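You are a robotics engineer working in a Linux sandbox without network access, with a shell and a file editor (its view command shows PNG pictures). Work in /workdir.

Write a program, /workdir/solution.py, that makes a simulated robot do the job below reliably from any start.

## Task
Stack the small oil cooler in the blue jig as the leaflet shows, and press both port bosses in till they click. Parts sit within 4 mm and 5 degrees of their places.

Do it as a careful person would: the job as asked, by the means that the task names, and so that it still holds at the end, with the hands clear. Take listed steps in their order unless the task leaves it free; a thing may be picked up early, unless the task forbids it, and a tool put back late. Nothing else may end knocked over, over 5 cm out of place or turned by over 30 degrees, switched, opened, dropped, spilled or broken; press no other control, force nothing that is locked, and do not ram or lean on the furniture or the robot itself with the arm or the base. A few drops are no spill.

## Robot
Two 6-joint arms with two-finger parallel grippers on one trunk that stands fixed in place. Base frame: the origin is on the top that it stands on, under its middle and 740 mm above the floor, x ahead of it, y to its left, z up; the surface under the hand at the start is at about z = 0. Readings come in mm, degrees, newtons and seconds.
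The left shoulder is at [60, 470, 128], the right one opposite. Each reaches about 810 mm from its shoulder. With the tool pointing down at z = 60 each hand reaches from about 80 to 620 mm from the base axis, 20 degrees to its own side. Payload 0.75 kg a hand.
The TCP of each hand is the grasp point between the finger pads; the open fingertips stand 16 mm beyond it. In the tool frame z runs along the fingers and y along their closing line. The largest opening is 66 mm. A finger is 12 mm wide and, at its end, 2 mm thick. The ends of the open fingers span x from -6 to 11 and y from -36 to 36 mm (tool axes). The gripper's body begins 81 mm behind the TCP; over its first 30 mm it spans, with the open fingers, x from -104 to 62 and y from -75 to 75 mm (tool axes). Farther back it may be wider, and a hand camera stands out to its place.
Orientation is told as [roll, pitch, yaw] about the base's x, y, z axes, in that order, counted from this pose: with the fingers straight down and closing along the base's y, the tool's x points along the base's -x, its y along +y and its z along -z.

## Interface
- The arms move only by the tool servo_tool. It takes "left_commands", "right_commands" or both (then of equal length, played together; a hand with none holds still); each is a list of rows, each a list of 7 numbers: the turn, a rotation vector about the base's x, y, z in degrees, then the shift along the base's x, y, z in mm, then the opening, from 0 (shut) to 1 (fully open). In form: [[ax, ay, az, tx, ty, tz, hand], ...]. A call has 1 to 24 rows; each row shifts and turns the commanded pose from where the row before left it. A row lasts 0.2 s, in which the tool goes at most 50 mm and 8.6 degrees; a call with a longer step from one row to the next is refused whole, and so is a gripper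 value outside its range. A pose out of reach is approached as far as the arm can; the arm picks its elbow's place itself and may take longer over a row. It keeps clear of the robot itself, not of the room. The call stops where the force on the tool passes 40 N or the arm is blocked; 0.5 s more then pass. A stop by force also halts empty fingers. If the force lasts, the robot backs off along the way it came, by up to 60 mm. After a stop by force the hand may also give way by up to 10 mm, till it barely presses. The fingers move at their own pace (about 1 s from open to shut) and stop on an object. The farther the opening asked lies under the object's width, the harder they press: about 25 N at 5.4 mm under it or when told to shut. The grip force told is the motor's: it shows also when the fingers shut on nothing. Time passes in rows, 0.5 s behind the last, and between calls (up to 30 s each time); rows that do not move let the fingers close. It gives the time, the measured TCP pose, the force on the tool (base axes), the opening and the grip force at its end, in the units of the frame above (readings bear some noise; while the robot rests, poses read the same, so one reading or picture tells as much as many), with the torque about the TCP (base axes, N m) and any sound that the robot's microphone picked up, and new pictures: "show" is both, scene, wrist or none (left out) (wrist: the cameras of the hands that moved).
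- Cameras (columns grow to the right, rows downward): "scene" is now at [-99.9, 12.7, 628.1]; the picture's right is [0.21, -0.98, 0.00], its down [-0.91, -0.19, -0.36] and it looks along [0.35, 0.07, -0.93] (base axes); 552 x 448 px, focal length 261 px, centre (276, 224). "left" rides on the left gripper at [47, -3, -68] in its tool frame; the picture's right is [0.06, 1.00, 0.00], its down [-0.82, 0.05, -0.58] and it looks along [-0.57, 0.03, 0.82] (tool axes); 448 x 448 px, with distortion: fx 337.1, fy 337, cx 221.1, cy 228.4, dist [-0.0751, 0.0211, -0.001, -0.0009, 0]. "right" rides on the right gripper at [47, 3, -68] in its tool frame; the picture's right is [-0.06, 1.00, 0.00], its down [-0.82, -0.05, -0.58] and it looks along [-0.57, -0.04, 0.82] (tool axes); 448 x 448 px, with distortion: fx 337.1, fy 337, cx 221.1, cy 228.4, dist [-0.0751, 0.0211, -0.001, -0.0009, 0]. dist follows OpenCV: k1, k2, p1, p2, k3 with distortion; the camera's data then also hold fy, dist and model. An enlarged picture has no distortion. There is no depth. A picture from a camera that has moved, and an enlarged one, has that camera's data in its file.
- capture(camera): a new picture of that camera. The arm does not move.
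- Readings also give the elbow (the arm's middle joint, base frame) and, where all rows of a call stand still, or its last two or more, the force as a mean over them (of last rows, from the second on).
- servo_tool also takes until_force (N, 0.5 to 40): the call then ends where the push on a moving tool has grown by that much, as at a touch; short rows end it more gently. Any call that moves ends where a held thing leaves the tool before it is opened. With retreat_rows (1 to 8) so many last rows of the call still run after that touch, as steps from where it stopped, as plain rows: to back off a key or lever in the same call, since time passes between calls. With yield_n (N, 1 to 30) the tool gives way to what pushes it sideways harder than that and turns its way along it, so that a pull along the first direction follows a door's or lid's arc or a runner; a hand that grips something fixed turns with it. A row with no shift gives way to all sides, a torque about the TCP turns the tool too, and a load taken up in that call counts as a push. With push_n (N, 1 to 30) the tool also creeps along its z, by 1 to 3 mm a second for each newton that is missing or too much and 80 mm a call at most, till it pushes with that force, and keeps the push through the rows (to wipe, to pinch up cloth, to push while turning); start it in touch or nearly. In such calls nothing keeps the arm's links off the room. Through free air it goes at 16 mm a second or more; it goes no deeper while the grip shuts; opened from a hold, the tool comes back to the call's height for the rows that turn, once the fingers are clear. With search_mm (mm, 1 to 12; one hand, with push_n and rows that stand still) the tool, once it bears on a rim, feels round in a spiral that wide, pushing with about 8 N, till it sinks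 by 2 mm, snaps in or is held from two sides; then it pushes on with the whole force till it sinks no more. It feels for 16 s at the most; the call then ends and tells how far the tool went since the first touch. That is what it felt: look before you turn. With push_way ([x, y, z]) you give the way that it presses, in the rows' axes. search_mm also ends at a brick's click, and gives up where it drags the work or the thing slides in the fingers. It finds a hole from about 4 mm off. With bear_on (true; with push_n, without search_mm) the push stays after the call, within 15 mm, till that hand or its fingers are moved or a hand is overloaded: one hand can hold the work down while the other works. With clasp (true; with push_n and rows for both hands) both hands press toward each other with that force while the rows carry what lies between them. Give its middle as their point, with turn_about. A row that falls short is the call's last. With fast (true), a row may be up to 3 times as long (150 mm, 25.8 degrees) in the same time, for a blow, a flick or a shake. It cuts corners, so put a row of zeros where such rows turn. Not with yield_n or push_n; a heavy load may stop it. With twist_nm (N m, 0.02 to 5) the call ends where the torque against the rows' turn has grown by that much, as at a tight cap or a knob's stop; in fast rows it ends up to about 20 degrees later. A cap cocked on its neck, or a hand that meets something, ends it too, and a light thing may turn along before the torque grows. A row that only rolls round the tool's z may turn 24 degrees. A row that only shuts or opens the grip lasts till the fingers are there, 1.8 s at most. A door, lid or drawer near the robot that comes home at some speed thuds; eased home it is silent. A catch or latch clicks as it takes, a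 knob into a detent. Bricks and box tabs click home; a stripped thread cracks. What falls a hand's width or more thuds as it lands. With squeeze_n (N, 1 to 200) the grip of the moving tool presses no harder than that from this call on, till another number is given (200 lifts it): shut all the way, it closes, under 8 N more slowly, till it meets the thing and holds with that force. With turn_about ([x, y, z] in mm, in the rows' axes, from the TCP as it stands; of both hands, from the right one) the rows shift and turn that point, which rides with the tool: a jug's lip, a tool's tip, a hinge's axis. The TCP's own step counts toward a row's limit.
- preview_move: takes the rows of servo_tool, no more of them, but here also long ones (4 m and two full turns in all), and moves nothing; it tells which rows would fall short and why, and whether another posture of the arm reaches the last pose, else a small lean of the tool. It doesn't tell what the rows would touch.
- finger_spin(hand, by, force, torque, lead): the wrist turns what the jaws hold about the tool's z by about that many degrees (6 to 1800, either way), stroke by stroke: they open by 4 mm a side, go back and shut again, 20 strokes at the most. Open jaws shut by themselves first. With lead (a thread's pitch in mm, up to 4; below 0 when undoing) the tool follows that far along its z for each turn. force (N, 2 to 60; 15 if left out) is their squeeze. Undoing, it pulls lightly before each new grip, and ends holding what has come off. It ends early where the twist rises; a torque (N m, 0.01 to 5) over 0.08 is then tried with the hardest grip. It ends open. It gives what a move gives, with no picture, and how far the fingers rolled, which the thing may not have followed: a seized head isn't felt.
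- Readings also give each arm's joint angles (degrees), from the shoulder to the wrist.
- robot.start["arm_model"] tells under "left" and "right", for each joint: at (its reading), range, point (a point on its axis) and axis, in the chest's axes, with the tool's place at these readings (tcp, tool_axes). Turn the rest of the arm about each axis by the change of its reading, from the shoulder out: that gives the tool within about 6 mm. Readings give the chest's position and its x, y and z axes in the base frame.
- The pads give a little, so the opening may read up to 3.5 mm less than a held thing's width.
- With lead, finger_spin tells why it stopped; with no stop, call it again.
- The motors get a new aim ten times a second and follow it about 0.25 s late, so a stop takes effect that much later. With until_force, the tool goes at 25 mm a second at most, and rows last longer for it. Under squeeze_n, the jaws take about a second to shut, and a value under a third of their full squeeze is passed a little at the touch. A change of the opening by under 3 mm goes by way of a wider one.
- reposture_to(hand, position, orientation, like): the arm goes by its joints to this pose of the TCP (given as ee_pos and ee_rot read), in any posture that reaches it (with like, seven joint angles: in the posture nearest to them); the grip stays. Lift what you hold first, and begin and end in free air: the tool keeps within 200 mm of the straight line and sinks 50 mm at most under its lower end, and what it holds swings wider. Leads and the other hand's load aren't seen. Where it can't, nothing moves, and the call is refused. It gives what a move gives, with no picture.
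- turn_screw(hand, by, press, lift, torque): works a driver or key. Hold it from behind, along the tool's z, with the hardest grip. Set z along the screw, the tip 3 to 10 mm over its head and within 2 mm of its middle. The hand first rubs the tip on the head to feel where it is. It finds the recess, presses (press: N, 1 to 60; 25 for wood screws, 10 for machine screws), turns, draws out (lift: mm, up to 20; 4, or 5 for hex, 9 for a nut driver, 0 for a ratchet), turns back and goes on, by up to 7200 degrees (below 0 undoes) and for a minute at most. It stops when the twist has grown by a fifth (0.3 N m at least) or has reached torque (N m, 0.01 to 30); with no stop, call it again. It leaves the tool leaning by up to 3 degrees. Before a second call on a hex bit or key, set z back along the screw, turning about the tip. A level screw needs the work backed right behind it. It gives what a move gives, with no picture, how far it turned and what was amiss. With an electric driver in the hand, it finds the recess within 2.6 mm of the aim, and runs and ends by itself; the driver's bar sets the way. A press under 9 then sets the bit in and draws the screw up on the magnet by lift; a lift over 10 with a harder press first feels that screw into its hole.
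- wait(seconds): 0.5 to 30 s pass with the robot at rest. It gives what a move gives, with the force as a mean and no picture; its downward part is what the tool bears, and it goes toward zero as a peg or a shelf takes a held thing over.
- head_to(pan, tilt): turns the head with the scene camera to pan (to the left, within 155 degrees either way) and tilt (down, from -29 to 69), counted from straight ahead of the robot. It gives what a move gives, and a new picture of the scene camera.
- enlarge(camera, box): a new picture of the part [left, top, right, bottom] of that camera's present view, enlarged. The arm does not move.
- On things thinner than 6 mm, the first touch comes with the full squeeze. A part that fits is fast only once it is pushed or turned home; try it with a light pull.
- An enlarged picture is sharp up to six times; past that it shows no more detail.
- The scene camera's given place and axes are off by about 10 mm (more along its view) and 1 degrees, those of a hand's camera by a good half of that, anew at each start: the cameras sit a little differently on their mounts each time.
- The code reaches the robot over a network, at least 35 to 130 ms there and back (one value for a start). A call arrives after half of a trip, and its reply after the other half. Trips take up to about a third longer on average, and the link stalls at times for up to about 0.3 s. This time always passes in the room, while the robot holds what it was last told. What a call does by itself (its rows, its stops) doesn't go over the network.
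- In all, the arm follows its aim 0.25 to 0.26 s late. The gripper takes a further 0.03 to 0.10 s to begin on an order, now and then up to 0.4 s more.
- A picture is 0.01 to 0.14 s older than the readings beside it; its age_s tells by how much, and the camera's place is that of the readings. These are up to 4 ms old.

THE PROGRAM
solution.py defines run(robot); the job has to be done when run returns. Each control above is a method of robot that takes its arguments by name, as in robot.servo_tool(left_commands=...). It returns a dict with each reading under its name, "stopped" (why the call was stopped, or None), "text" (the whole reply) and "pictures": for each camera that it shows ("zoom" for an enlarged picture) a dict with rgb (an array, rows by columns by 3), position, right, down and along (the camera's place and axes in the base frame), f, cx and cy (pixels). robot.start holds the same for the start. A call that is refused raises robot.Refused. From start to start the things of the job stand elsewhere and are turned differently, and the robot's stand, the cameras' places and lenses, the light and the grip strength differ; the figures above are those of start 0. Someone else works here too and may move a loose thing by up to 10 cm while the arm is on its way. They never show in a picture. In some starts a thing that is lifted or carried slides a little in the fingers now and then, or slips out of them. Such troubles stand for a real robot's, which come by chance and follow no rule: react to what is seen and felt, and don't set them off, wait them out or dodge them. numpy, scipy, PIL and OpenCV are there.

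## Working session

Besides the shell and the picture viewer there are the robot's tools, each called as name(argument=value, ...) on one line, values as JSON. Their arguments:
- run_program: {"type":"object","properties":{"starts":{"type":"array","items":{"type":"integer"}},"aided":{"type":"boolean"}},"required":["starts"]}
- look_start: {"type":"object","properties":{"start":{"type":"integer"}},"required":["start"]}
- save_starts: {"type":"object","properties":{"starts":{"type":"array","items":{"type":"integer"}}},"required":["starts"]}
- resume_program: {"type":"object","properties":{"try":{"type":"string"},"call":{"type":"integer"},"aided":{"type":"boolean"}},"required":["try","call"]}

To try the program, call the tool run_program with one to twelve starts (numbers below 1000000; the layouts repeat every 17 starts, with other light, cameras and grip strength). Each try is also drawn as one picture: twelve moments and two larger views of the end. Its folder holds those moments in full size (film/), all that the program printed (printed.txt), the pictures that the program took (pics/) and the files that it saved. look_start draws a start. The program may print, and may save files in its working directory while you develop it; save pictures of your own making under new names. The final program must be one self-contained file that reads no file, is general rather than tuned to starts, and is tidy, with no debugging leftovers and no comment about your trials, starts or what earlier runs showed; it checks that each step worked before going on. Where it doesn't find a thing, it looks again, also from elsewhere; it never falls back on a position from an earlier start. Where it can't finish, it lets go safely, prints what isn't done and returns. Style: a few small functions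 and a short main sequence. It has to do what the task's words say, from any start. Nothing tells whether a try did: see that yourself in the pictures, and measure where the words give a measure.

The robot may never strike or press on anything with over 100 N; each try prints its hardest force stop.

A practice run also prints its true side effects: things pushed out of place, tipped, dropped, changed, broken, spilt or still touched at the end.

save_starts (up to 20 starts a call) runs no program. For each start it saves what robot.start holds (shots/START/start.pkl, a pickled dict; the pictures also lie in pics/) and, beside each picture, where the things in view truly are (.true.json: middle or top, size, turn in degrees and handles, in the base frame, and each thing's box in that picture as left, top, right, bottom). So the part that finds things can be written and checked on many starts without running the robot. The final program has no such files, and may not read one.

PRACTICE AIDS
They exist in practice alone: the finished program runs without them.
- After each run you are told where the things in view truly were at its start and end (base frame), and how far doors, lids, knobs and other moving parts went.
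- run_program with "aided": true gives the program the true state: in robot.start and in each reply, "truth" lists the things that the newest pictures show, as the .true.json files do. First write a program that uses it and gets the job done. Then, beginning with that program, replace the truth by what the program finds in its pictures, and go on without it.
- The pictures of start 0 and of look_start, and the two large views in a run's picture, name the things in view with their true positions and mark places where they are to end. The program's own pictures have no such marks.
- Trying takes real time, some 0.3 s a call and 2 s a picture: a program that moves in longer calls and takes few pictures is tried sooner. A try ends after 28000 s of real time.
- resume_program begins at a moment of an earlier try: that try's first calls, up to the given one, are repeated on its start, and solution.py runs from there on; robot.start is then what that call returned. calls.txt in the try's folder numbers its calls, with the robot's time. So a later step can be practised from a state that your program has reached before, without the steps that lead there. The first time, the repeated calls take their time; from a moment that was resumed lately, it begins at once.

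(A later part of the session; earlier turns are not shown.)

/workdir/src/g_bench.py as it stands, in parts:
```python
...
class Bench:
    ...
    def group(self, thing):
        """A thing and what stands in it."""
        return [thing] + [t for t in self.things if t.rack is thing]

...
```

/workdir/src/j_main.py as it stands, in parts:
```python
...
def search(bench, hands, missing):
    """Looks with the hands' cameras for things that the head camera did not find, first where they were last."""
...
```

View /workdir/tmp/a.png

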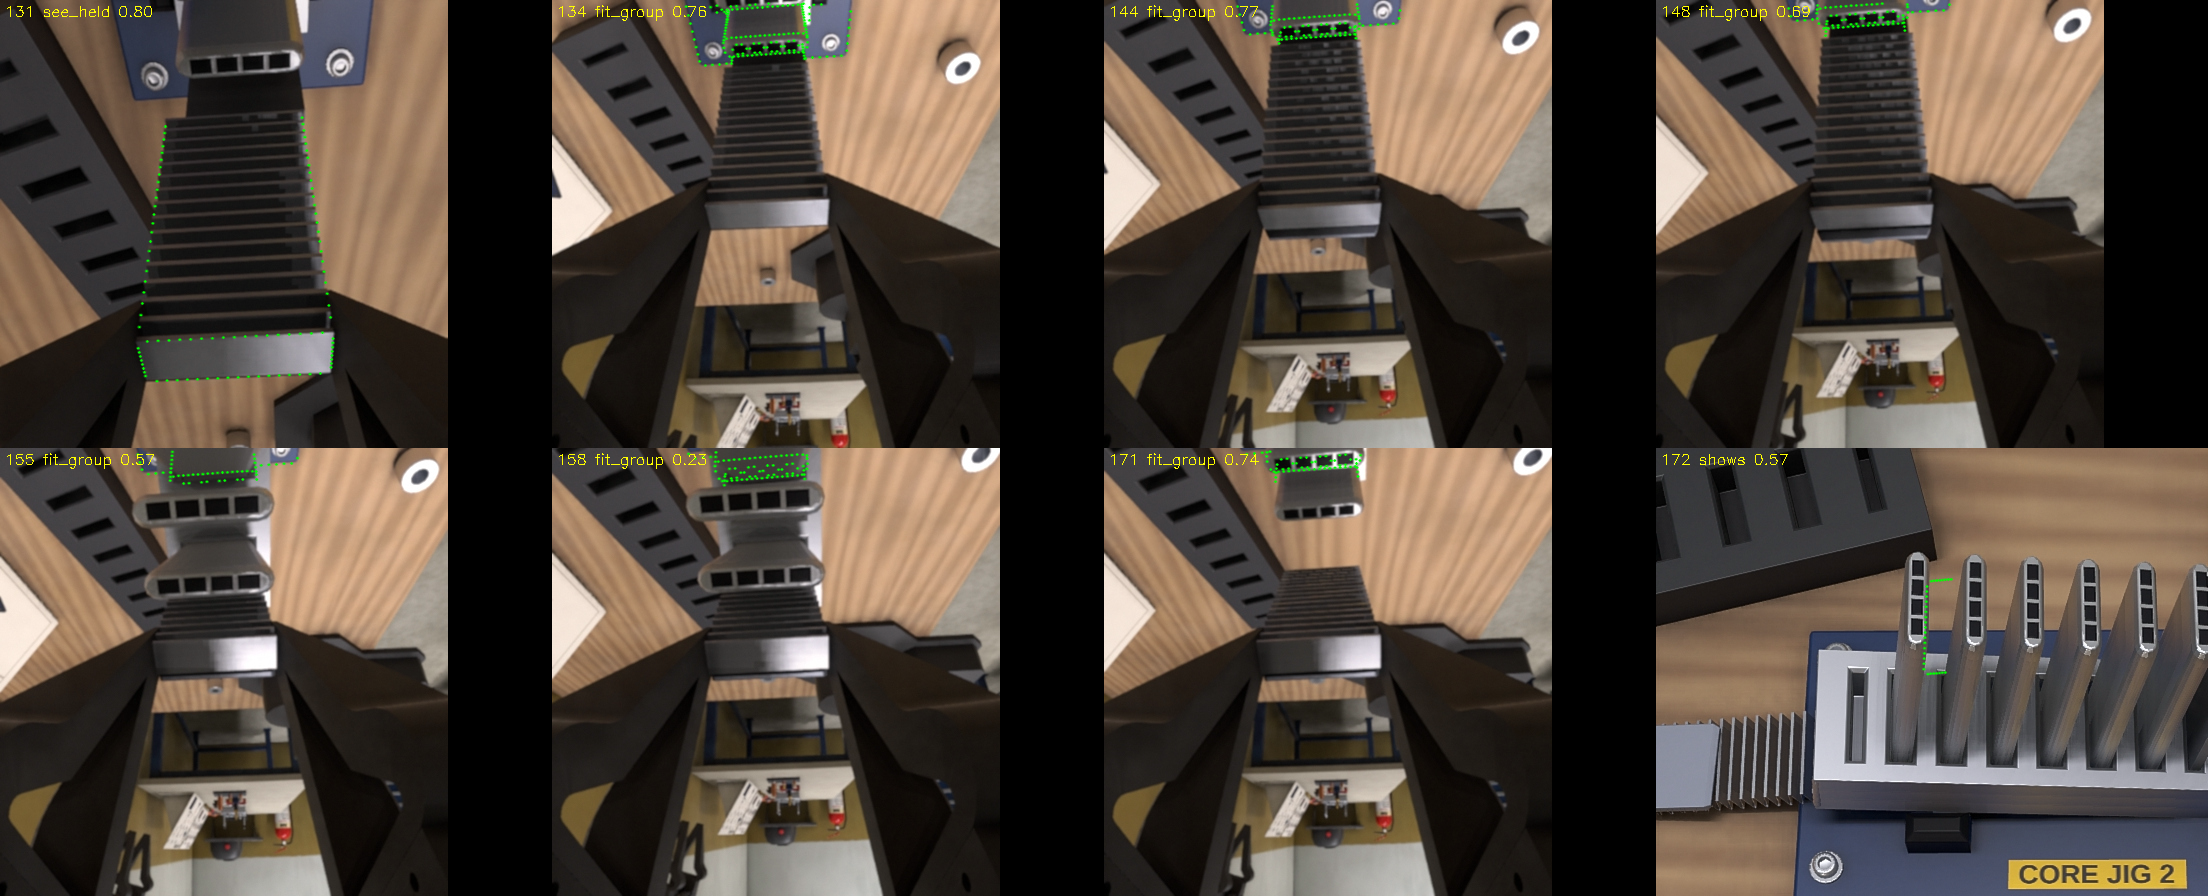

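```bash
cd /workdir && cat > tmp/fs.py <<'EOF'
import glob,re,sys,collections,numpy as np
np.set_printoptions(precision=1,suppress=True,linewidth=200)
def vec(l,k): return np.array([float(x) for x in re.search(k+r' \[([^\]]*)\]',l).group(1).replace(',',' ').split()])
R=[]
for d in sorted(sum([glob.glob(f'runs/{a}_start*') for a in sys.argv[1:]],[])):
    cur=None; n=0
    for l in open(d+'/log.txt'):
        w=l.split()
        if len(w)<3: continue
        if w[1]=='==':
            cur=None
            if w[2]=='fin': cur=dict(run=d[5:],gap=n,hand=w[5][0],pitch=int(float(w[6])),tries=[],k=w[0]); R.append(cur)
        elif cur and w[1]=='first': cur['tries'].append([])
        elif cur and w[1]=='lowered' and cur['tries']: cur['tries'][-1].append((float(w[2]),vec(l,'err'),vec(l,'F')))
        elif cur and 'placed' in w: n+=1; cur['seen']=vec(l,'placed 1')
G=collections.defaultdict(list)
for r in R: G[('L' if r['gap']==0 else 'R' if r['gap']==6 else 'mid',r['hand'],r['pitch'])].append(r)
for k in sorted(G):
    rs=G[k]; T=[t for r in rs for t in r['tries'] if t]
    mouth=sum(t[-1][0]==80 for t in T); mid=[t[-1][1][2] for t in T if t[-1][0]==20]; low=np.array([t[-1][1] for t in T if t[-1][0]==-2])
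    print(k,'n',len(rs),'tries',len(T),'mouth',mouth,'mid',np.round(mid),'end z',np.sort(low[:,2])[::-1][:7],'med',np.median(low[:,2]).round(1),'|x|',np.median(abs(low[:,0])).round(1))
EOF
python3 tmp/fs.py 02[0-9] 033 036
```

```text
Traceback (most recent call last):
  File "/workdir/tmp/fs.py", line 15, in <module>
    elif cur and 'placed' in w: n+=1; cur['seen']=vec(l,'placed 1')
                                                  ~~~^^^^^^^^^^^^^^
  File "/workdir/tmp/fs.py", line 3, in vec
    def vec(l,k): return np.array([float(x) for x in re.search(k+r' \[([^\]]*)\]',l).group(1).replace(',',' ').split()])
                                                     ^^^^^^^^^^^^^^^^^^^^^^^^^^^^^^^^^^^^^
AttributeError: 'NoneType' object has no attribute 'group'
```

```bash
cd /workdir; ls; wc -l src/*; cat dg.sh; cat build.py
```

```text
__pycache__
build.py
dev.py
dg.py
dg.sh
ed.py
explib.py
fits.py
kin.py
mont.py
pics
res.sh
runs
shots
solution.py
src
src_old1
src_old2
src_old3
src_old4
src_old5
src_old6
start0
tmp
   64 src/a_geom.py
  261 src/b_vision.py
  165 src/c_parts.py
  183 src/d_arm.py
   81 src/e_find.py
   98 src/f_hand.py
  147 src/g_bench.py
  186 src/h_plan.py
  267 src/i_act.py
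  230 src/j_main.py
   20 src/x_ctl.py
   50 src/x_dbg.py
   26 src/x_exp.py
   10 src/x_res.py
 1788 total
#!/bin/bash
# dg.sh run : one line per part
python3 /workdir/dg.py "$@"
import sys,glob
parts=sorted(glob.glob('/workdir/src/[a-w]_*.py'))+[f'/workdir/src/{p}.py' for p in sys.argv[1:]]
open('/workdir/solution.py','w').write(''.join(open(p).read() for p in parts))
```

```bash
cd /workdir; cat src/a_geom.py src/d_arm.py src/f_hand.py
```

```text
import copy
import itertools
from collections import namedtuple

import cv2
import numpy as np
from scipy.spatial.transform import Rotation

cv2.setNumThreads(1)
DEG = np.pi / 180


# ---------------------------------------------------------------- poses (4 x 4, mm)

def pose(x=0.0, y=0.0, z=0.0, rx=0.0, ry=0.0, rz=0.0):
    """A shift and a rotation vector in degrees, as a matrix."""
    m = np.eye(4)
    m[:3, :3] = cv2.Rodrigues(np.array([rx, ry, rz], float) * DEG)[0]
    m[:3, 3] = x, y, z
    return m


def twist(m):
    """The six numbers that pose() takes."""
    return np.r_[m[:3, 3], Rotation.from_matrix(m[:3, :3]).as_rotvec(degrees=True)]


def inv(m):
    out = np.eye(4)
    out[:3, :3] = m[:3, :3].T
    out[:3, 3] = -m[:3, :3].T @ m[:3, 3]
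    return out


def apply(m, points):
    return np.asarray(points, float) @ m[:3, :3].T + m[:3, 3]


def yaw_of(m):
    return np.arctan2(m[1, 0], m[0, 0]) / DEG


def frame(position, *axes):
    m = np.eye(4)
    m[:3, :3] = Rotation.from_matrix(np.column_stack(axes)).as_matrix()
    m[:3, 3] = position
    return m


def cloud(xs, ys, zs):
    return np.array(list(itertools.product(xs, ys, zs)), float)


def raised(m, height):
    return pose(z=height) @ m


def backed(tool, height, slant):
    """A tool's pose at a height over another: straight up or, with slant, back along its fingers."""
    return pose(*-height * slant * tool[:2, 2], height) @ tool


def unit(v):
    return v / np.maximum(np.linalg.norm(v, axis=-1, keepdims=True), 1e-9)


# ---------------------------------------------------------------- an arm with soft, sticky joints

JOINTS = [0, 1, 3, 4, 5, 6]
FULL_GAP = 66.0
DOWN = np.diag([-1.0, 1, -1, 1])
BAND = np.array([0.13, 1.05, 0.35, 0.14, 0.22, 0.17])       # degrees that friction holds each joint back
SCATTER = np.array([0.04, 0.1, 0.1, 0.07, 0.1, 0.1])        # degrees by which a small step of each joint may miss


class Trouble(Exception):
    """A step that did not work out."""


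def between(a, b, share):
    """The pose part of the way from a to b, on a straight line."""
    step = share * offset(a, b)
    m = pose(0, 0, 0, *step[3:]) @ a
    m[:3, 3] = a[:3, 3] + step[:3]
    return m


def offset(a, b):
    """The shift and the turn, in the base's axes, that take pose a to pose b."""
    return np.r_[b[:3, 3] - a[:3, 3], twist(b @ inv(a))[3:]]


class Arm:
    """Moves the true tool, which lies off the read one by a shift and by a bias of the wrist's joints."""

    def __init__(self, robot, side):
        self.robot, self.side = robot, side
        model = robot.start["arm_model"][side]
        chest = frame(robot.start["chest position"], *robot.start["chest axes"])
        self.zero, self.limits = np.array(model["at"])[JOINTS], np.array(model["range"])[JOINTS].T
        self.points = apply(chest, model["point"])[JOINTS]
        self.axes = unit(np.array(model["axis"])[JOINTS] @ chest[:3, :3].T)
        self.home = chest @ frame(model["tcp"], *model["tool_axes"])
        self.shift, self.bias, self.opening, self.sounds = np.zeros(3), np.zeros(6), FULL_GAP, ""
        self.friction = np.c_[np.zeros(6), BAND]
        self.doubt = np.array([np.diag([0.3, 0.12 * band]) ** 2 for band in BAND])
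        self.note(robot.start)
        self.aim = self.forward(self.joints)[0]

    def forward(self, joints):
        """The read pose of the tool, and its shift and turn per degree of each joint."""
        m, axes, points = np.eye(4), [], []
        for axis, point, angle in zip(self.axes, self.points, joints - self.zero):
            axes.append(m[:3, :3] @ axis)
            points.append(apply(m, point))
            turn = pose(0, 0, 0, *(angle * axis))
            turn[:3, 3] = point - turn[:3, :3] @ point
            m = m @ turn
        m = m @ self.home
        return m, np.vstack([np.cross(axes, m[:3, 3] - points).T * DEG, np.transpose(axes)])

    def inverse(self, target, joints):
        for _ in range(20):
            m, jacobian = self.forward(joints)
            step = np.linalg.solve(jacobian, offset(m, target))
            joints = joints + step * min(1, 25 / max(abs(step).max(), 1e-9))
            if abs(step).max() < 0.02:
                return joints
        raise Trouble(f"the {self.side} arm does not reach")

    def tool_at(self, joints):
        return pose(*self.shift) @ self.forward(joints + self.bias)[0]

    def joints_for(self, target, near=None):
        """The read joint angles that put the true tool at a pose, with the elbow up."""
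        if near is None:
            wrist = apply(target, (0, 0, -200)) - self.points[0]
            heading, sense = np.arctan2(wrist[1], wrist[0]) / DEG, np.sign(self.axes[0, 2])
            near = np.array([sense * heading, 0, 80, 0, 90, sense * (heading - yaw_of(target @ DOWN))])
            return (self.joints_for(target, near) + 180) % 360 - 180
        return self.inverse(pose(*-self.shift) @ target, near + self.bias) - self.bias

    @property
    def tool(self):
        return self.tool_at(self.joints)

    def correct(self, seen, truth):
        """Learns that something fixed to the hand, or seen by it, is at truth and not at seen."""
        wanted = truth @ inv(seen) @ self.tool
        for _ in range(3):
            m, jacobian = self.forward(self.joints + self.bias)
            self.bias = self.bias + np.r_[0, 0, 0, np.linalg.solve(jacobian[3:, 3:], offset(m, wanted)[3:])]
        self.shift = self.shift + offset(self.tool, wanted)[:3]

    def note(self, reply):
        read = pose(*reply[self.side + "_ee_pos"])
        read[:3, :3] = Rotation.from_euler("xyz", reply[self.side + "_ee_rot"], degrees=True).as_matrix()
        self.reply, self.gap = reply, reply[self.side + "_finger_gap"]
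        self.joints = self.inverse(read @ DOWN, np.array(reply[self.side + "_joint angles"])[JOINTS])

    def row(self, step):
        return [*map(float, np.roll(step, 3)), float(self.opening / FULL_GAP)]

    def play(self, aims, **options):
        """Sends the motors through these aims; tells whether they ran to the end."""
        rows = []
        for aim in aims:
            step = offset(self.aim, aim)
            parts = int(max(np.linalg.norm(step[:3]) / 49, np.linalg.norm(step[3:]) / 8.5)) + 1
            rows += [self.row(step / parts)] * parts
            self.aim = aim
        for i in range(0, len(rows), 24):
            self.note(self.robot.servo_tool(**{self.side + "_commands": rows[i:i + 24]}, **options))
            self.sounds += str(self.reply.get("heard", ""))
            if self.reply["stopped"] or "out of reach" in self.reply["text"]:
                self.aim = self.forward(self.joints)[0]
                self.doubt[:, 0, 0] += 0.5
                return False
        return True

    def drive(self, track, free=True):
        """Runs through joint angles, each joint led by its friction, and takes most of the lead off at the end."""
        sag, band = self.friction.T
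        before, aims, way, travel = self.joints, [], np.zeros(6), 0
        for joints in track:
            step = joints - before
            turned = np.where(abs(step) > 0.004, np.sign(step), way)
            if not aims and turned[:3].any():
                aims.append(before + sag + band * turned)
            way, before, travel = turned, joints, travel + abs(step).max()
            aims.append(joints + sag + band * way)
        aims += [aims[-1], before + sag + 0.4 * band * way]
        if not self.play([self.forward(aim)[0] for aim in aims]):
            raise Trouble(f"the {self.side} arm did not get there: {self.reply['stopped'] or 'out of reach'}")
        if free:
            self.learn(before - self.joints, way, travel)

    def learn(self, lag, way, travel):
        """Updates each moved joint's sag and friction from how far it fell short."""
        self.doubt[:, 0, 0] += (SCATTER * min(0.8 + 0.1 * travel, 4)) ** 2
        for j in np.flatnonzero(way):
            row = np.array([1, way[j]])
            gain = self.doubt[j] @ row / (row @ self.doubt[j] @ row + SCATTER[j] ** 2)
            self.friction[j] += gain * np.clip(lag[j], -1, 1)
            self.doubt[j] += np.diag([0, (0.01 * BAND[j]) ** 2]) - np.outer(gain, row @ self.doubt[j])

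    def straight(self, target, speed, joints=None):
        """The joint angles, a row apart, along a straight line to a true pose; speed is in mm/s."""
        track = [self.joints if joints is None else joints]
        start = self.tool_at(track[0])
        step = offset(start, target)
        rows = int(5 * max(np.linalg.norm(step[:3]), 5 * np.linalg.norm(step[3:])) / speed) + 1
        for share in np.linspace(0, 1, rows + 1)[1:]:
            track.append(self.joints_for(between(start, target, share), track[-1]))
        return track[1:]

    def follow(self, track, free=True):
        """Drives along a track, easing into its end."""
        last = track[-1] - (track[-2] if len(track) > 1 else self.joints)
        if abs(last).max() > 0.7:
            track = track[:-1] + [track[-1] - share * last for share in (0.35, 0.1, 0)]
        self.drive(track, free)

    def move(self, target, speed=120, free=True):
        self.follow(self.straight(target, speed), free)

    def approach(self, target, speed, free=True):
        """Moves toward a possible touch; close to its base, where the arm is stiff, it goes slower."""
        reach = np.linalg.norm((self.tool[:3, 3] - self.points[0])[:2])
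        self.move(target, min(speed, reach ** 2 / 1300), free)

    def settle(self, target, point=(0, 0, 0), allowed=(0.6, 0.6, 1.5, 0.7, 0.7, 0.7), tries=6):
        """Nudges the fewest joints till a point of the tool is within the allowed shift and turn of its place."""
        for _ in range(tries):
            tool, jacobian = self.tool, self.forward(self.joints + self.bias)[1]
            error = offset(tool @ pose(*point), target @ pose(*point)) / allowed
            if abs(error).max() < 1:
                break
            jacobian[:3] += np.cross(jacobian[3:].T * DEG, tool[:3, :3] @ point).T
            jacobian /= np.array(allowed)[:, None]
            steps = [used * (np.linalg.pinv(jacobian * used) @ error) for used in itertools.product((0, 1), repeat=6)]
            self.drive([self.joints + min(steps, key=lambda step: np.sum((error - jacobian @ step) ** 2)
                                          + np.sum((jacobian * SCATTER * (step != 0)) ** 2))])

    def grip(self, opening):
        self.opening = opening
        self.play([self.aim])


# ---------------------------------------------------------------- a hand with its camera

TIP, PAD = np.array([3.0, 0, 16]), np.array([3.0, 0, 11])
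BODY = np.vstack([cloud((-20, -7, 7, 20), np.linspace(-76, 76, 9), (-68, -100)),                # rail
                  cloud((30, 40, 51, 62), (-9, 9), (-72, -84, -95)),                            # camera
                  cloud(np.linspace(-108, -50, 6), (-23, 0, 23), (-85, -110, -135)),            # housing opposite it
                  cloud((-35, 0, 35), (-35, 0, 35), np.linspace(-120, -240, 7))])               # wrist


def finger_edges(gap):
    """The fingers' outline as their camera sees it, in the tool's axes."""
    edges = []
    for s in (-1, 1):
        near, outer, far = np.array([(8, s * gap / 2, 16), (8, s * (gap / 2 + 1.5), 16), (-1.9, s * gap / 2, 16)])
        edges += [line(outer, outer + (5.15, s * 11.7, -26), (0, s, 1), DARK, 1.5),
                  line(far, far + (-9.45, s * 2.65, -26), (-1, 0, 0), DARK, 1.5), line(near, far, (0, 0, 1), DARK, 1)]
    return np.vstack(edges)


def finger_solids(gap):
    return [np.array([[0, 0, 1, -16.5], [0, 0, -1, -70], [1, 0, 0.3, -13.3], [-1, 0, 0.4, -8.9],
                      [0, -s, 0, gap / 2 - 0.3], [0, s, 0.5, -gap / 2 - 10]]) for s in (-1, 1)]


def body_solids(gap):
    return ([block(HERE, 46, 156, -102, -66), block(pose(50), 26, 22, -97, -70), block(pose(-64), 92, 50, -137, -83),
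             block(HERE, 72, 72, -260, -100)] + [block(pose(y=s * (gap / 2 + 13)), 62, 24, -66, -33) for s in (-1, 1)])


def finger_points(gap):
    g = gap / 2
    return np.vstack([cloud((-2, 8), (-g - 2, g + 2), [16]), cloud((-12, 0, 14), (-g - 14, -g - 2, g + 2, g + 14), [-10]),
                      cloud((-30, -15, 0, 15, 30), (-g - 23, -g - 3, g + 3, g + 23), (-35, -55))])


class Hand(Arm):
    """An arm with its camera's pose in the tool (eye) and the thing that it holds, at the pose hold in the tool."""

    def __init__(self, robot, side, wall):
        super().__init__(robot, side)
        self.lens, self.wall = View(robot.start["pictures"][side]), wall
        self.eye = inv(self.tool) @ self.lens.camera
        self.thing, self.hold, self.place, self.fixes, self.parked = None, None, None, {}, False

    @property
    def load(self):
        """The pose of the held thing."""
        return self.tool @ self.hold

    def grips(self, thing):
        return abs(self.gap - thing.shape.size[1] + 1) < 4

    def lens_at(self, tool):
        """The camera as it would be aimed from a pose of the tool."""
        self.lens.camera = tool @ self.eye
        return self.lens

    def view(self, points=None):
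        """A picture of the hand's camera, enlarged to some points if these are given."""
        lens = self.lens_at(self.tool)
        if points is None:
            return View(self.robot.capture(camera=self.side)["pictures"][self.side], lens.camera)
        return View(self.robot.enlarge(camera=self.side, box=lens.box(points))["pictures"]["zoom"], lens.camera)

    def solids(self, whole=False):
        """The fingers, or the whole gripper, as things that hide others."""
        gap, back = self.gap + (2 if self.thing else 0), inv(self.tool)
        return [s @ back for s in finger_solids(gap) + (body_solids(gap) if whole else [])]

    def find_fingers(self):
        """Measures where the camera sits on the gripper, from the open fingers in its picture."""
        view, edges = self.view(), finger_edges(self.gap)
        view.camera = self.eye
        fits = [refine(edges, pose(*start), [view], spread=(8, 8, 8, 0.3, 0.3, 0.3), prior=HERE, blur=3)
                for start in cloud((-6, 0, 6), (-6, 0, 6), (-6, 6))]
        m, share, _ = max(fits, key=lambda found: found[1])
        if share > 0.75:
            self.eye = inv(m) @ self.eye
        return share > 0.75

    def work_at(self, place):
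        """Takes up the corrections and the sag that were last found at this place; tells whether there are any."""
        self.place = place
        if place in self.fixes:
            self.shift, self.bias, self.friction[:, 0] = self.fixes[place]
        return place in self.fixes

    def correct(self, seen, truth):
        super().correct(seen, truth)
        self.fixes[self.place] = self.shift, self.bias, self.friction[:, 0].copy()

    def outside(self):
        """Points on the gripper and on what it holds, in the tool's axes."""
        if not self.thing:
            return np.vstack([BODY, finger_points(self.opening)])
        return np.vstack([BODY, finger_points(self.gap), apply(self.hold, self.thing.shape.corners)])
```

```bash
cd /workdir; cat src/i_act.py src/j_main.py
```

```text
# ---------------------------------------------------------------- looking and picking

def park(bench, hand):
    hand.opening = FULL_GAP
    if not hand.parked:
        travel(bench, hand, pose(320, 0.96 * hand.points[0, 1], 260, ry=15) @ DOWN)
    hand.parked = True


def stand_back(bench, hand):
    """Takes the hand out of the head camera's view of the jig."""
    roll = hand.joints[5]
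    joints = hand.joints_for(pose(290, 0.64 * hand.points[0, 1], 275) @ DOWN)
    travel(bench, hand, hand.tool_at(np.r_[joints[:5], roll]))


def tie(hand, thing, share, seen, least):
    """Ties the hand's readings to a thing that its camera has seen at some pose."""
    if share < (0.35 if thing.shape in (JIG, TUBE_RACK, FIN_RACK) or is_tipped(thing.pose) else least):
        raise Trouble(f"the {hand.side} hand does not see the {thing.name} where it was")
    hand.correct(seen, thing.pose)


def sight_in(bench, hand, thing, view, about, spread):
    """Ties the hand more finely to a thing and all in it; spread is how far off the pose about may be."""
    seen, share, _ = bench.fit_group(thing, view, hand.solids() + FEET, about, spread)
    tie(hand, thing, share, seen @ inv(about) @ thing.pose, 0.62)


def look_at(bench, hand, point, yaw, size):
    """Takes the hand to where its camera sees a thing of some size at a point; gives the picture."""
    for turn, pitch, distance in itertools.product((0, 35, -35, 180), (-10, 0, -25, 15, -40), (2.3, 2.9)):
        sight = hand.eye[:3, 3] + (distance + size / 400) * (TIP - hand.eye[:3, 3])
        tool = pose(*point, rz=yaw + turn) @ pose(ry=-pitch) @ DOWN @ pose(*-sight)
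        joints = posture(hand, tool)
        if (joints is not None and clearance(apply(tool, hand.outside()), ROBOT + bench.solids()) > 25
                and reachable(hand, joints, joints, 0)):
            hand.opening = FULL_GAP
            travel(bench, hand, tool)
            return hand.view()
    return None


def visit(bench, hand, thing, yaw):
    """Ties the hand to a thing by a view of the whole of it, unless it has been there before."""
    if hand.work_at(thing):
        return
    shape = bench.outline(thing)
    middle = apply(thing.pose, (0, 0, shape.edges[:, 2].mean()))
    nearer = middle + 0.35 * shape.size[0] * unit((hand.points[0] - middle) * (1, 1, 0))
    view = look_at(bench, hand, middle, yaw, shape.size[0]) or look_at(bench, hand, nearer, yaw, shape.size[0])
    if not view:
        raise Trouble(f"the {hand.side} hand gets no view of the {thing.name}")
    solids = hand.solids() + FEET + bench.solids(thing)
    if is_tipped(thing.pose):
        middle = apply(thing.pose, RING)
        share, m = locate_boss(view, middle, pose(*-middle[:2]) @ thing.pose, solids)
        return tie(hand, thing, share, pose(*apply(m, (0, 0, middle[2])) - middle) @ thing.pose, 0.55)
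    span = 40 if thing in bench.loose else 55
    tie(hand, thing, *locate(shape, thing.pose, [view], span, 8, solids, (8, 3, 3), lifts=(-12, 0, 12)), 0.5)
    if shape is not thing.shape:
        view.camera = hand.tool @ hand.eye
        sight_in(bench, hand, thing, view, raised(thing.pose, shape.size[2]), (4, 4, 5, 2, 2, 1))


def slide_out(bench, thing):
    """The shortest slide that frees a part which lies close in at an arm's base."""
    def cost(shift):
        corners = apply(thing.pose, thing.shape.corners) + shift
        near = np.linalg.norm(corners[:, None, :2] - BASES, axis=2).min()
        return np.linalg.norm(shift) + 5 * max(0, 128 - near) + 5 * max(0, 6 - clearance(corners, bench.solids(thing)))

    if thing.rack or thing.pose[2, 3] > 5:
        return np.zeros(3)
    return min(cloud(range(-48, 49, 8), range(-48, 49, 8), [0]), key=cost)


def pick(bench, way):
    thing, hand, base = way.thing, way.hand, way.thing.rack or way.thing
    thing.tried.append(way)
    hand.opening = FULL_GAP
    visit(bench, hand, base, yaw_of(thing.pose))
    tool, slide, slant = thing.pose @ way.grasp @ leaning(way.lean), slide_out(bench, thing), not thing.rack
    top = level(thing.pose, apply(thing.pose, thing.shape.corners)[:, 2].max())
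    far, middling, near = (backed(tool, top[2, 3] - apply(tool, TIP)[2] + gap, slant) for gap in (45, 18, 6))
    travel(bench, hand, far)
    hand.move(middling)
    view = hand.view(apply(top, cloud((-35, 35), (-35, 35), [0])) if thing.shape is BOSS else None)
    sight_in(bench, hand, base, view, top, (5, 5, 4, 1, 1, 2))
    hand.opening = opening_for(thing.shape)
    hand.move(near, 60)
    hand.settle(near, TIP, (1.5, 1.5, 4, 1, 1, 1))
    hand.approach(tool, 60)
    hand.settle(tool, TIP, (1, 1, 1.2, 0.8, 0.8, 0.8))
    hand.grip(0)
    dbg(hand, 'gripped')
    if not hand.grips(thing):
        raise Trouble(f"the fingers missed the {thing.name}")
    before, lift = thing.pose, lift_for(thing)
    hand.thing, thing.home = thing, (thing.rack, thing.local if thing.rack else pose(*slide) @ before)
    hand.hold = inv(hand.tool @ leaning(-way.lean)) @ before
    thing.lay(None)
    if slide.any():
        hand.move(pose(*slide[:2], 2) @ hand.tool, 40, free=False)
    track = hand.straight(raised(hand.tool, 28), 50)
    hand.follow(track + hand.straight(backed(hand.tool, lift, slant), 150, track[-1]))
    dbg(hand, 'lifted')
    see_held(bench, hand, close_view(hand), (2, 1, 2, 1, 2.5, 1))


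# ---------------------------------------------------------------- placing

SLIPS = (2, 1, 2.3, 1, 5, 9), (4, 1, 5, 1, 3, 3)        # how far a part may turn, or slide, in the fingers
NUDGES = np.array(2 * [(0, 0), (0, 0), (-0.7, -0.8), (0.7, 0.8), (-0.7, 0.8), (0.7, -0.8)])     # the aim's offset at each try
SKID = np.array([0.8, 0])       # how far the soft arm gives, away from its camera, as a boss touches down


def see_held(bench, hand, view, *spreads):
    """Measures how the part sits in the fingers, by wider searches where the first fits badly; gives the covariance."""
    thing, pads = hand.thing, pose(*apply(inv(hand.hold), PAD))
    guess, eye, solids = hand.load @ pads, apply(inv(hand.load), view.camera[:3, 3]), hand.solids() + bench.solids()
    best, doubt = 0.35, covariance(spreads[0])
    for spread, shape in itertools.product(spreads, thing.shape.twins):
        if best < 0.75:
            m, share, left = fit(moved(inv(pads), shape.outline(eye)), guess, view, solids, [s @ pads for s in shape.solids], spread)
            if share > best + 0.06:
                best, doubt, thing.shape = share, left, shape
                hand.hold = inv(hand.tool) @ shape.sharpen(m @ inv(pads), view)
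    lever = np.eye(6)
    lever[:3, 3:] = np.cross(np.eye(3), pads[:3, 3]) * DEG
    return lever @ doubt @ lever.T


def close_view(hand):
    """The hand's picture, enlarged to the held part and what is next to it."""
    shape = hand.thing.shape
    return hand.view(apply(hand.load, shape.corners + (24, 10, 0) * np.sign(shape.corners)))


def measure(bench, hand, spread, slips=()):
    """Finds where the held part is over its place, by the hand's camera and, where it can tell, by the head's."""
    view, small = hand.view(), hand.thing.shape in (FIN, TURNED_FIN, BOSS)
    steady = (1.5, 0.5, 1.5, 0.5, 3, 0.5) if slips and hand.thing.shape is BOSS else (1, 0.5, 1, 0.5, 1, 0.5)
    doubt = see_held(bench, hand, close_view(hand) if small else view, steady, *slips)
    shape, load = hand.thing.shape, hand.load
    seen, share, rest = bench.fit_group(bench.cover if shape is BOSS else hand.place, view,
                                        hand.solids() + [s @ inv(load) for s in shape.solids], load, spread)
    if share > 0.35:
        hand.correct(seen, load)
    if small or hand.place is not bench.jig:
        return
    doubt += (rest if share > 0.35 else covariance(spread)) + covariance((0.4, 0.4, 0.4, 0.2, 0.2, 0.2))
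    load, view = hand.load, bench.zoom_on(shape, hand.load, 25 if shape is COVER else 15)
    seen, share, _ = fit(shape.outline(apply(inv(load), view.camera[:3, 3])), load, view,
                         hand.solids(True) + bench.solids(), shape.solids, doubt)
    if share > 0.45:
        hand.correct(load, seen)
    if shape is COVER:
        blocking = hand.solids(True) + [s @ inv(hand.load) for s in shape.solids]
        seen, share, _ = bench.fit_group(bench.header, view, blocking, bench.header.pose, (2, 1, 0.1, 0.1, 0.1, 0.4))
        if share > 0.5:
            bench.header.lay(seen, bench.jig)


def align(bench, hand, goal):
    """Brings the held part to the pose that goal gives, measuring anew till it is seen there."""
    allowed = np.array((1, 1, 2, 0.9, 0.9, 1.2))
    for _ in range(4):
        hand.settle(goal() @ inv(hand.hold), hand.hold[:3, 3], 0.75 * allowed)
        measure(bench, hand, (1.2, 1.2, 1, 0.4, 0.4, 0.4))
        dbg(hand, 'hover', goal())
        if abs(offset(hand.load, goal()) / allowed).max() < 1:
            break


def lower(hand, seat, height, speed=25):
    """Lowers the held part to a height over its seat; gives the height that it has got to."""
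    hand.approach(raised(seat, height) @ inv(hand.hold), speed, free=False)
    dbg(hand, f'lowered {height}', seat)
    return (hand.load - seat)[2, 3]


def enter(hand, seat, entry):
    """Feeds the part into its seat by stages; tells whether it got home."""
    if lower(hand, seat, entry - 14) > entry - min(6, entry / 2):
        return False
    if entry > 40:
        if lower(hand, seat, 20, 50) > 28:
            return False
        hand.settle(raised(seat, 20) @ inv(hand.hold), hand.hold[:3, 3] + (0, 0, -40), (0.7, 3, 4, 2, 1, 2))
    return lower(hand, seat, -2, 40) < 8


def press_in(hand, seat):
    """Feels lightly for a boss's port, and presses it home once it has entered; tells whether it was heard to snap."""
    entered = SPIGOT - 0.7
    if any(lower(hand, seat @ pose(-back), 2.5) < entered for back in (0, 1.2, 2.4)):
        seat = seat @ pose(apply(inv(seat), hand.load[:3, 3])[0].clip(-1.2, 0))
        for height in (0, -5, -9, -13):
            if "snap" in hand.sounds or lower(hand, seat, height) > entered:
                break
    return "snap" in hand.sounds


def let_go(hand, m, rack, clear):
    """Leaves the held part at a pose, and draws the fingers up to a height."""
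    hand.grip(opening_for(hand.thing.shape))
    hand.thing.lay(m, rack)
    hand.thing = None
    hand.move(raised(hand.tool, clear - apply(hand.tool, TIP)[2]), 80)


def place(bench, hand, step, turn, height):
    """Carries the held part to a height over its seat, sets it in, and lets go."""
    thing, base = hand.thing, step.support.rack or step.support

    def seat(above=0.0, nudge=(0, 0)):
        return step.support.pose @ step.seat @ pose(rz=turn) @ pose(*nudge, above)

    hand.work_at(base)
    hand.sounds = ""
    over = seat(height - seat()[2, 3])
    travel(bench, hand, over @ inv(hand.hold))
    dbg(hand, 'over', over)
    see_held(bench, hand, close_view(hand), (1, 0.5, 1, 0.5, 1, 0.5), *SLIPS)
    hand.settle(over @ inv(hand.hold), hand.hold[:3, 3], (2.5, 2.5, 4, 2, 2, 2))
    # A boss would hide its port, so it first hovers beside it.
    aside = 22 * (thing.shape is BOSS) * unit(-hand.tool[:3, 0] * (1, 1, 0))
    for attempt, nudge in enumerate(NUDGES - SKID * (thing.shape is BOSS)):
        hand.move(pose(*aside) @ seat(step.entry + 14) @ inv(hand.hold))
        measure(bench, hand, (4, 4, 3, 1.2, 1.2, 1.5), SLIPS if attempt else ())
        dbg(hand, 'first', seat(step.entry + 14))
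        hand.move(seat(step.entry + 4, nudge) @ inv(hand.hold), 60)
        align(bench, hand, lambda: seat(step.entry + 4, nudge))
        if not hand.grips(thing):
            raise Trouble(f"the {thing.name} has left the fingers")
        if press_in(hand, seat(0, nudge)) if thing.shape is BOSS else enter(hand, seat(0, nudge), step.entry):
            return let_go(hand, seat(), base, seat(max(thing.shape.size[2], step.entry) + 20)[2, 3])
    raise Trouble(f"the {thing.name} does not go in")


def set_down(bench, hand, m):
    """Stands the held part on the table, feeling for it."""
    travel(bench, hand, raised(m, 60) @ inv(hand.hold))
    lower(hand, m, 14, 80)
    hand.settle(raised(m, 14) @ inv(hand.hold), hand.hold[:3, 3], (3, 3, 2, 1, 1, 3))
    for height in range(10, -15, -2):
        if lower(hand, m, height) > height + 2.5 or hand.reply[hand.side + "_wrist_force"][2] > 9:
            break
    let_go(hand, pose(*(hand.load - m)[:2, 3]) @ m, None, hand.thing.shape.size[2] + 50)


def check(bench, hand, thing):
    """Makes sure that the part has stayed in its seat, and takes note of how a broad one lies."""
    stand_back(bench, hand)
    seat, seen = thing.pose, bench.shows(thing)
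    if seen is None:
        park(bench, hand)
        seen = bench.shows(thing)
    if seen is None:
        thing.lay(None)
        raise Trouble(f"the {thing.name} is not in its place")
    note(thing.name, 'placed', 1, twist(inv(seat) @ seen))
    if thing.shape in (TANK, HEADER, COVER):
        thing.lay(level(seen, seat[2, 3]), bench.jig)


# ---------------------------------------------------------------- the job

# Parts to take one from, the thing that carries its seat, the seat on that, and the height of the seat's mouth.
Step = namedtuple("Step", "things support seat entry")
TRIES = 5


def steps(bench):
    """The leaflet's steps. Tubes go in from the right and fins from the left, away from the hand that brings them."""
    yield Step([bench.tank], bench.jig, pose(z=JIG_FLOOR), 16)
    left = np.sign(bench.tank.pose[1, 0])
    for things, places in ((bench.tubes, TUBE_SLOTS), (bench.plates, PLATE_SLOTS)):
        for x in places:
            yield Step(things, bench.tank, pose(left * x, 0, 30 - SLOT_DEPTH), SLOT_DEPTH)
    for x in FIN_GAPS:
        yield Step(bench.fins, bench.tank, pose(-left * x, 0, 30), 94)
    yield Step([bench.header], bench.tank, pose(z=110), 14)
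    yield Step([bench.cover], bench.header, pose(z=HEADER_FLOOR), 6)
    bench.cover.shape = SEATED_COVER
    for x in PORTS:
        yield Step(bench.bosses, bench.cover, pose(x, 0, 32 - SPIGOT), SPIGOT)


def make_room(bench, hands, hand):
    for other in hands:
        if other is not hand:
            park(bench, other)


def free_spots(bench, thing, stances, served):
    """Poses of a part in the clear and in one of some stances, the nearest first, at which served gives a way for it."""
    old, obstacles = thing.pose, ROBOT + bench.solids(thing)
    shifts = sorted(cloud(range(-20, 361, 25), range(-350, 351, 25), [0]),
                    key=lambda p: np.linalg.norm(p - old[:3, 3]) + 3 * max(0, 240 - np.linalg.norm(p[:2] - BASES, axis=1).min()))
    shifts = [p for p in shifts if clearance(apply(stances[0], thing.shape.corners) + p, obstacles) > 35]
    for shift, stance in itertools.product(shifts[:40:2], stances):
        thing.lay(pose(*shift) @ stance)
        good = served()
        thing.lay(old)
        if good:
            yield pose(*shift) @ stance


def move_aside(bench, hands, thing, served, stances=None):
    """Moves a part to a spot where it can be taken, by default upright; tells whether there was a way."""
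    stances = stances or [pose(rz=yaw_of(thing.pose))]
    for spot in itertools.islice(free_spots(bench, thing, stances, served), 3 + 3 * len(stances)):
        way = choose(bench, hands, [thing], spot, 0)
        if way:
            note('== aside', way.hand.side, thing.name, way.pitch, apply(way.grasp, PAD), way.lean, twist(thing.pose), twist(spot))
            make_room(bench, hands, way.hand)
            pick(bench, way)
            set_down(bench, way.hand, spot @ pose(rz=way.turn))
            thing.tried.clear()
            for hand in hands:
                hand.fixes.pop(thing, None)
            return True
    return False


def bring_out(bench, hands, thing, served):
    """Stands a part where served gives a way for it; a tipped boss may first need room, or to be laid on its side."""
    def can_turn_to(*stances):
        return lambda: any(choose(bench, hands, [thing], pose(*thing.pose[:2, 3]) @ stance, 0) for stance in stances)

    sides = [pose(rz=turn) @ ON_SIDE for turn in range(0, 360, 45)]
    for _ in range(3):
        if move_aside(bench, hands, thing, served) or not is_tipped(thing.pose):
            return
        if not (move_aside(bench, hands, thing, can_turn_to(UPRIGHT), sides)
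                or move_aside(bench, hands, thing, can_turn_to(*sides), [UPSIDE_DOWN])):
            return


def fit_in(bench, hands, step):
    """Does one step of the leaflet."""
    things = sorted([t for t in step.things if t.rack is not bench.jig], key=lambda t: t.pose[1, 3])
    things = things[::max(1, len(things) - 1)]

    def plan():
        return choose(bench, hands, things, step.support.pose @ step.seat, step.entry)

    way = plan()
    if not way and not things[0].rack:
        bring_out(bench, hands, things[0], plan)
        way = plan()
    if not way:
        raise Trouble(f"no hand can take the {things[0].name} to its place")
    note('==', way.thing.name, way.hand.side, float(way.pitch), apply(way.grasp, PAD), *way[4:])
    make_room(bench, hands, way.hand)
    pick(bench, way)
    place(bench, way.hand, step, way.turn, way.height)
    check(bench, way.hand, way.thing)


def way_when_stacked(bench, hands, boss):
    """Whether a boss would get to the ports once the stack stands."""
    later = copy.copy(bench)
    later.things = [bench.jig, bench.wall, bench.leaflet, *bench.racks, *bench.bosses, Thing("stack", STACK, HERE, bench.jig)]
    return all(choose(later, hands, [boss], bench.jig.pose @ pose(x, 0, 160.1), SPIGOT) for x in PORTS)


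def free_boss(bench, hands, boss):
    """Moves a boss away from where the stack would shut it in."""
    if not way_when_stacked(bench, hands, boss):
        bring_out(bench, hands, boss, lambda: way_when_stacked(bench, hands, boss))


def put_back(bench, hand):
    """Returns the held part to where it was taken from."""
    rack, m = hand.thing.home
    if rack:
        place(bench, hand, Step([], rack, m, rack.shape.size[2] - RACK_FLOOR), 0, 145)
    else:
        hand.work_at(hand.thing)
        set_down(bench, hand, m)


def free_hands(bench, hands):
    """Lifts the hands out of the work, puts back what they hold, and parks them."""
    for hand in hands:
        if hand.parked:
            continue
        if "out of reach" in hand.reply["text"]:
            back_off(hand)
        if not (hand.thing and hand.grips(hand.thing)):
            hand.thing = None
            hand.grip(FULL_GAP)
        lowest = apply(hand.tool, hand.outside())[:, 2].min()
        for rise in np.linspace(max(150 - lowest, 30), 0, 6):
            if posture(hand, raised(hand.tool, rise)) is not None:
                hand.move(raised(hand.tool, rise), 80, free=False)
                break
        if hand.thing:
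            put_back(bench, hand)
        park(bench, hand)


def search(bench, hands, missing):
    """Looks with the hands' cameras for things that the head camera did not find, first where they were last."""
    spots = [t.spot * (1, 1, 0) for t in missing if t.spot.any()] + list(cloud((40, 190, 330), (-320, -110, 110, 320), [0]))
    while missing and spots:
        spots.sort(key=lambda spot: -np.linalg.norm(spot - missing[0].spot))
        spot = spots.pop()
        hand = hands[int(spot[1] < 0)]
        make_room(bench, hands, hand)
        hand.work_at(bench.jig)
        view = look_at(bench, hand, spot, np.degrees(np.arctan2(*(spot - hand.points[0])[1::-1])), 200)
        if view:
            bench.find(missing, [view], hand.solids())
            for boss in [thing for thing in missing if thing.shape is BOSS]:
                bench.find_stance(boss, view, hand.solids())
            missing = [thing for thing in missing if thing.local is None]
    if missing:
        raise Trouble(f"the {missing[0].name} is nowhere to be seen")


def recover(bench, hands):
    """Frees the hands after a mishap, and looks anew for the parts."""
    free_hands(bench, hands)
    if bench.jig.local is None:
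        return
    loose = [t for t in bench.loose if not t.rack]
    for hand, thing in itertools.product(hands, loose):
        hand.fixes.pop(thing, None)
    bench.find(loose, bench.overview())
    for boss in [thing for thing in loose if thing.shape is BOSS]:
        bench.find_stance(boss, bench.zoom(boss.spot + cloud((-110, 110), (-110, 110), [0])))
    search(bench, hands, [thing for thing in loose if thing.local is None])
    note('recovered', [twist(t.pose)[[0, 1, 5]] for t in loose])
    for thing in [t for t in bench.things if t.local is None and t.home[0]]:
        thing.rack, thing.local = thing.home
        if bench.shows(thing) is None:
            thing.lay(None)
            raise Trouble(f"the {thing.name} has fallen")


def persist(bench, hands, action, *what):
    """Does something, and after a mishap sorts things out and tries again."""
    for attempt in range(TRIES):
        try:
            if attempt:
                recover(bench, hands)
            return action(bench, hands, *what)
        except (Trouble, bench.robot.Refused) as trouble:
            note('!! trouble', trouble)
            if attempt == TRIES - 1:
                raise


def get_bearings(bench, hands):
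    """Finds everything on the table, and ties both hands to the empty jig."""
    for hand in hands:
        park(bench, hand)
        note(hand.find_fingers())
    missing = bench.survey()
    note('missing', [t.name for t in missing])
    note(*[f"{t.name}{twist(t.pose)[[0, 1, 5]].round()}" for t in bench.known() if not t.rack])
    for hand in hands:
        visit(bench, hand, bench.jig, 90 * -np.sign(hand.points[0, 1]))
        park(bench, hand)
    search(bench, hands, [thing for thing in missing if thing is not bench.leaflet])


def assemble(bench, hands):
    persist(bench, hands, get_bearings)
    for boss in bench.bosses:
        persist(bench, hands, free_boss, boss)
    for i, step in enumerate(steps(bench)):
        checkpoint(bench, hands, i)
        persist(bench, hands, fit_in, step)
    print("The cooler is stacked, and both bosses have clicked in.")
    note('ALL DONE')


def run(robot):
    bench = Bench(robot)
    hands = [Hand(robot, side, bench.wall) for side in ("left", "right")]
    try:
        assemble(bench, hands)
    except (Trouble, robot.Refused) as trouble:
        left = [t.name for t in bench.loose + bench.tubes + bench.plates + bench.fins if t.rack is not bench.jig]
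        print(f"Not finished: {trouble}. Not in place: {', '.join(left)}.")
    try:
        free_hands(bench, hands)
    except (Trouble, robot.Refused) as trouble:
        print(f"The hands are not parked: {trouble}.")
    bench.overview()
```

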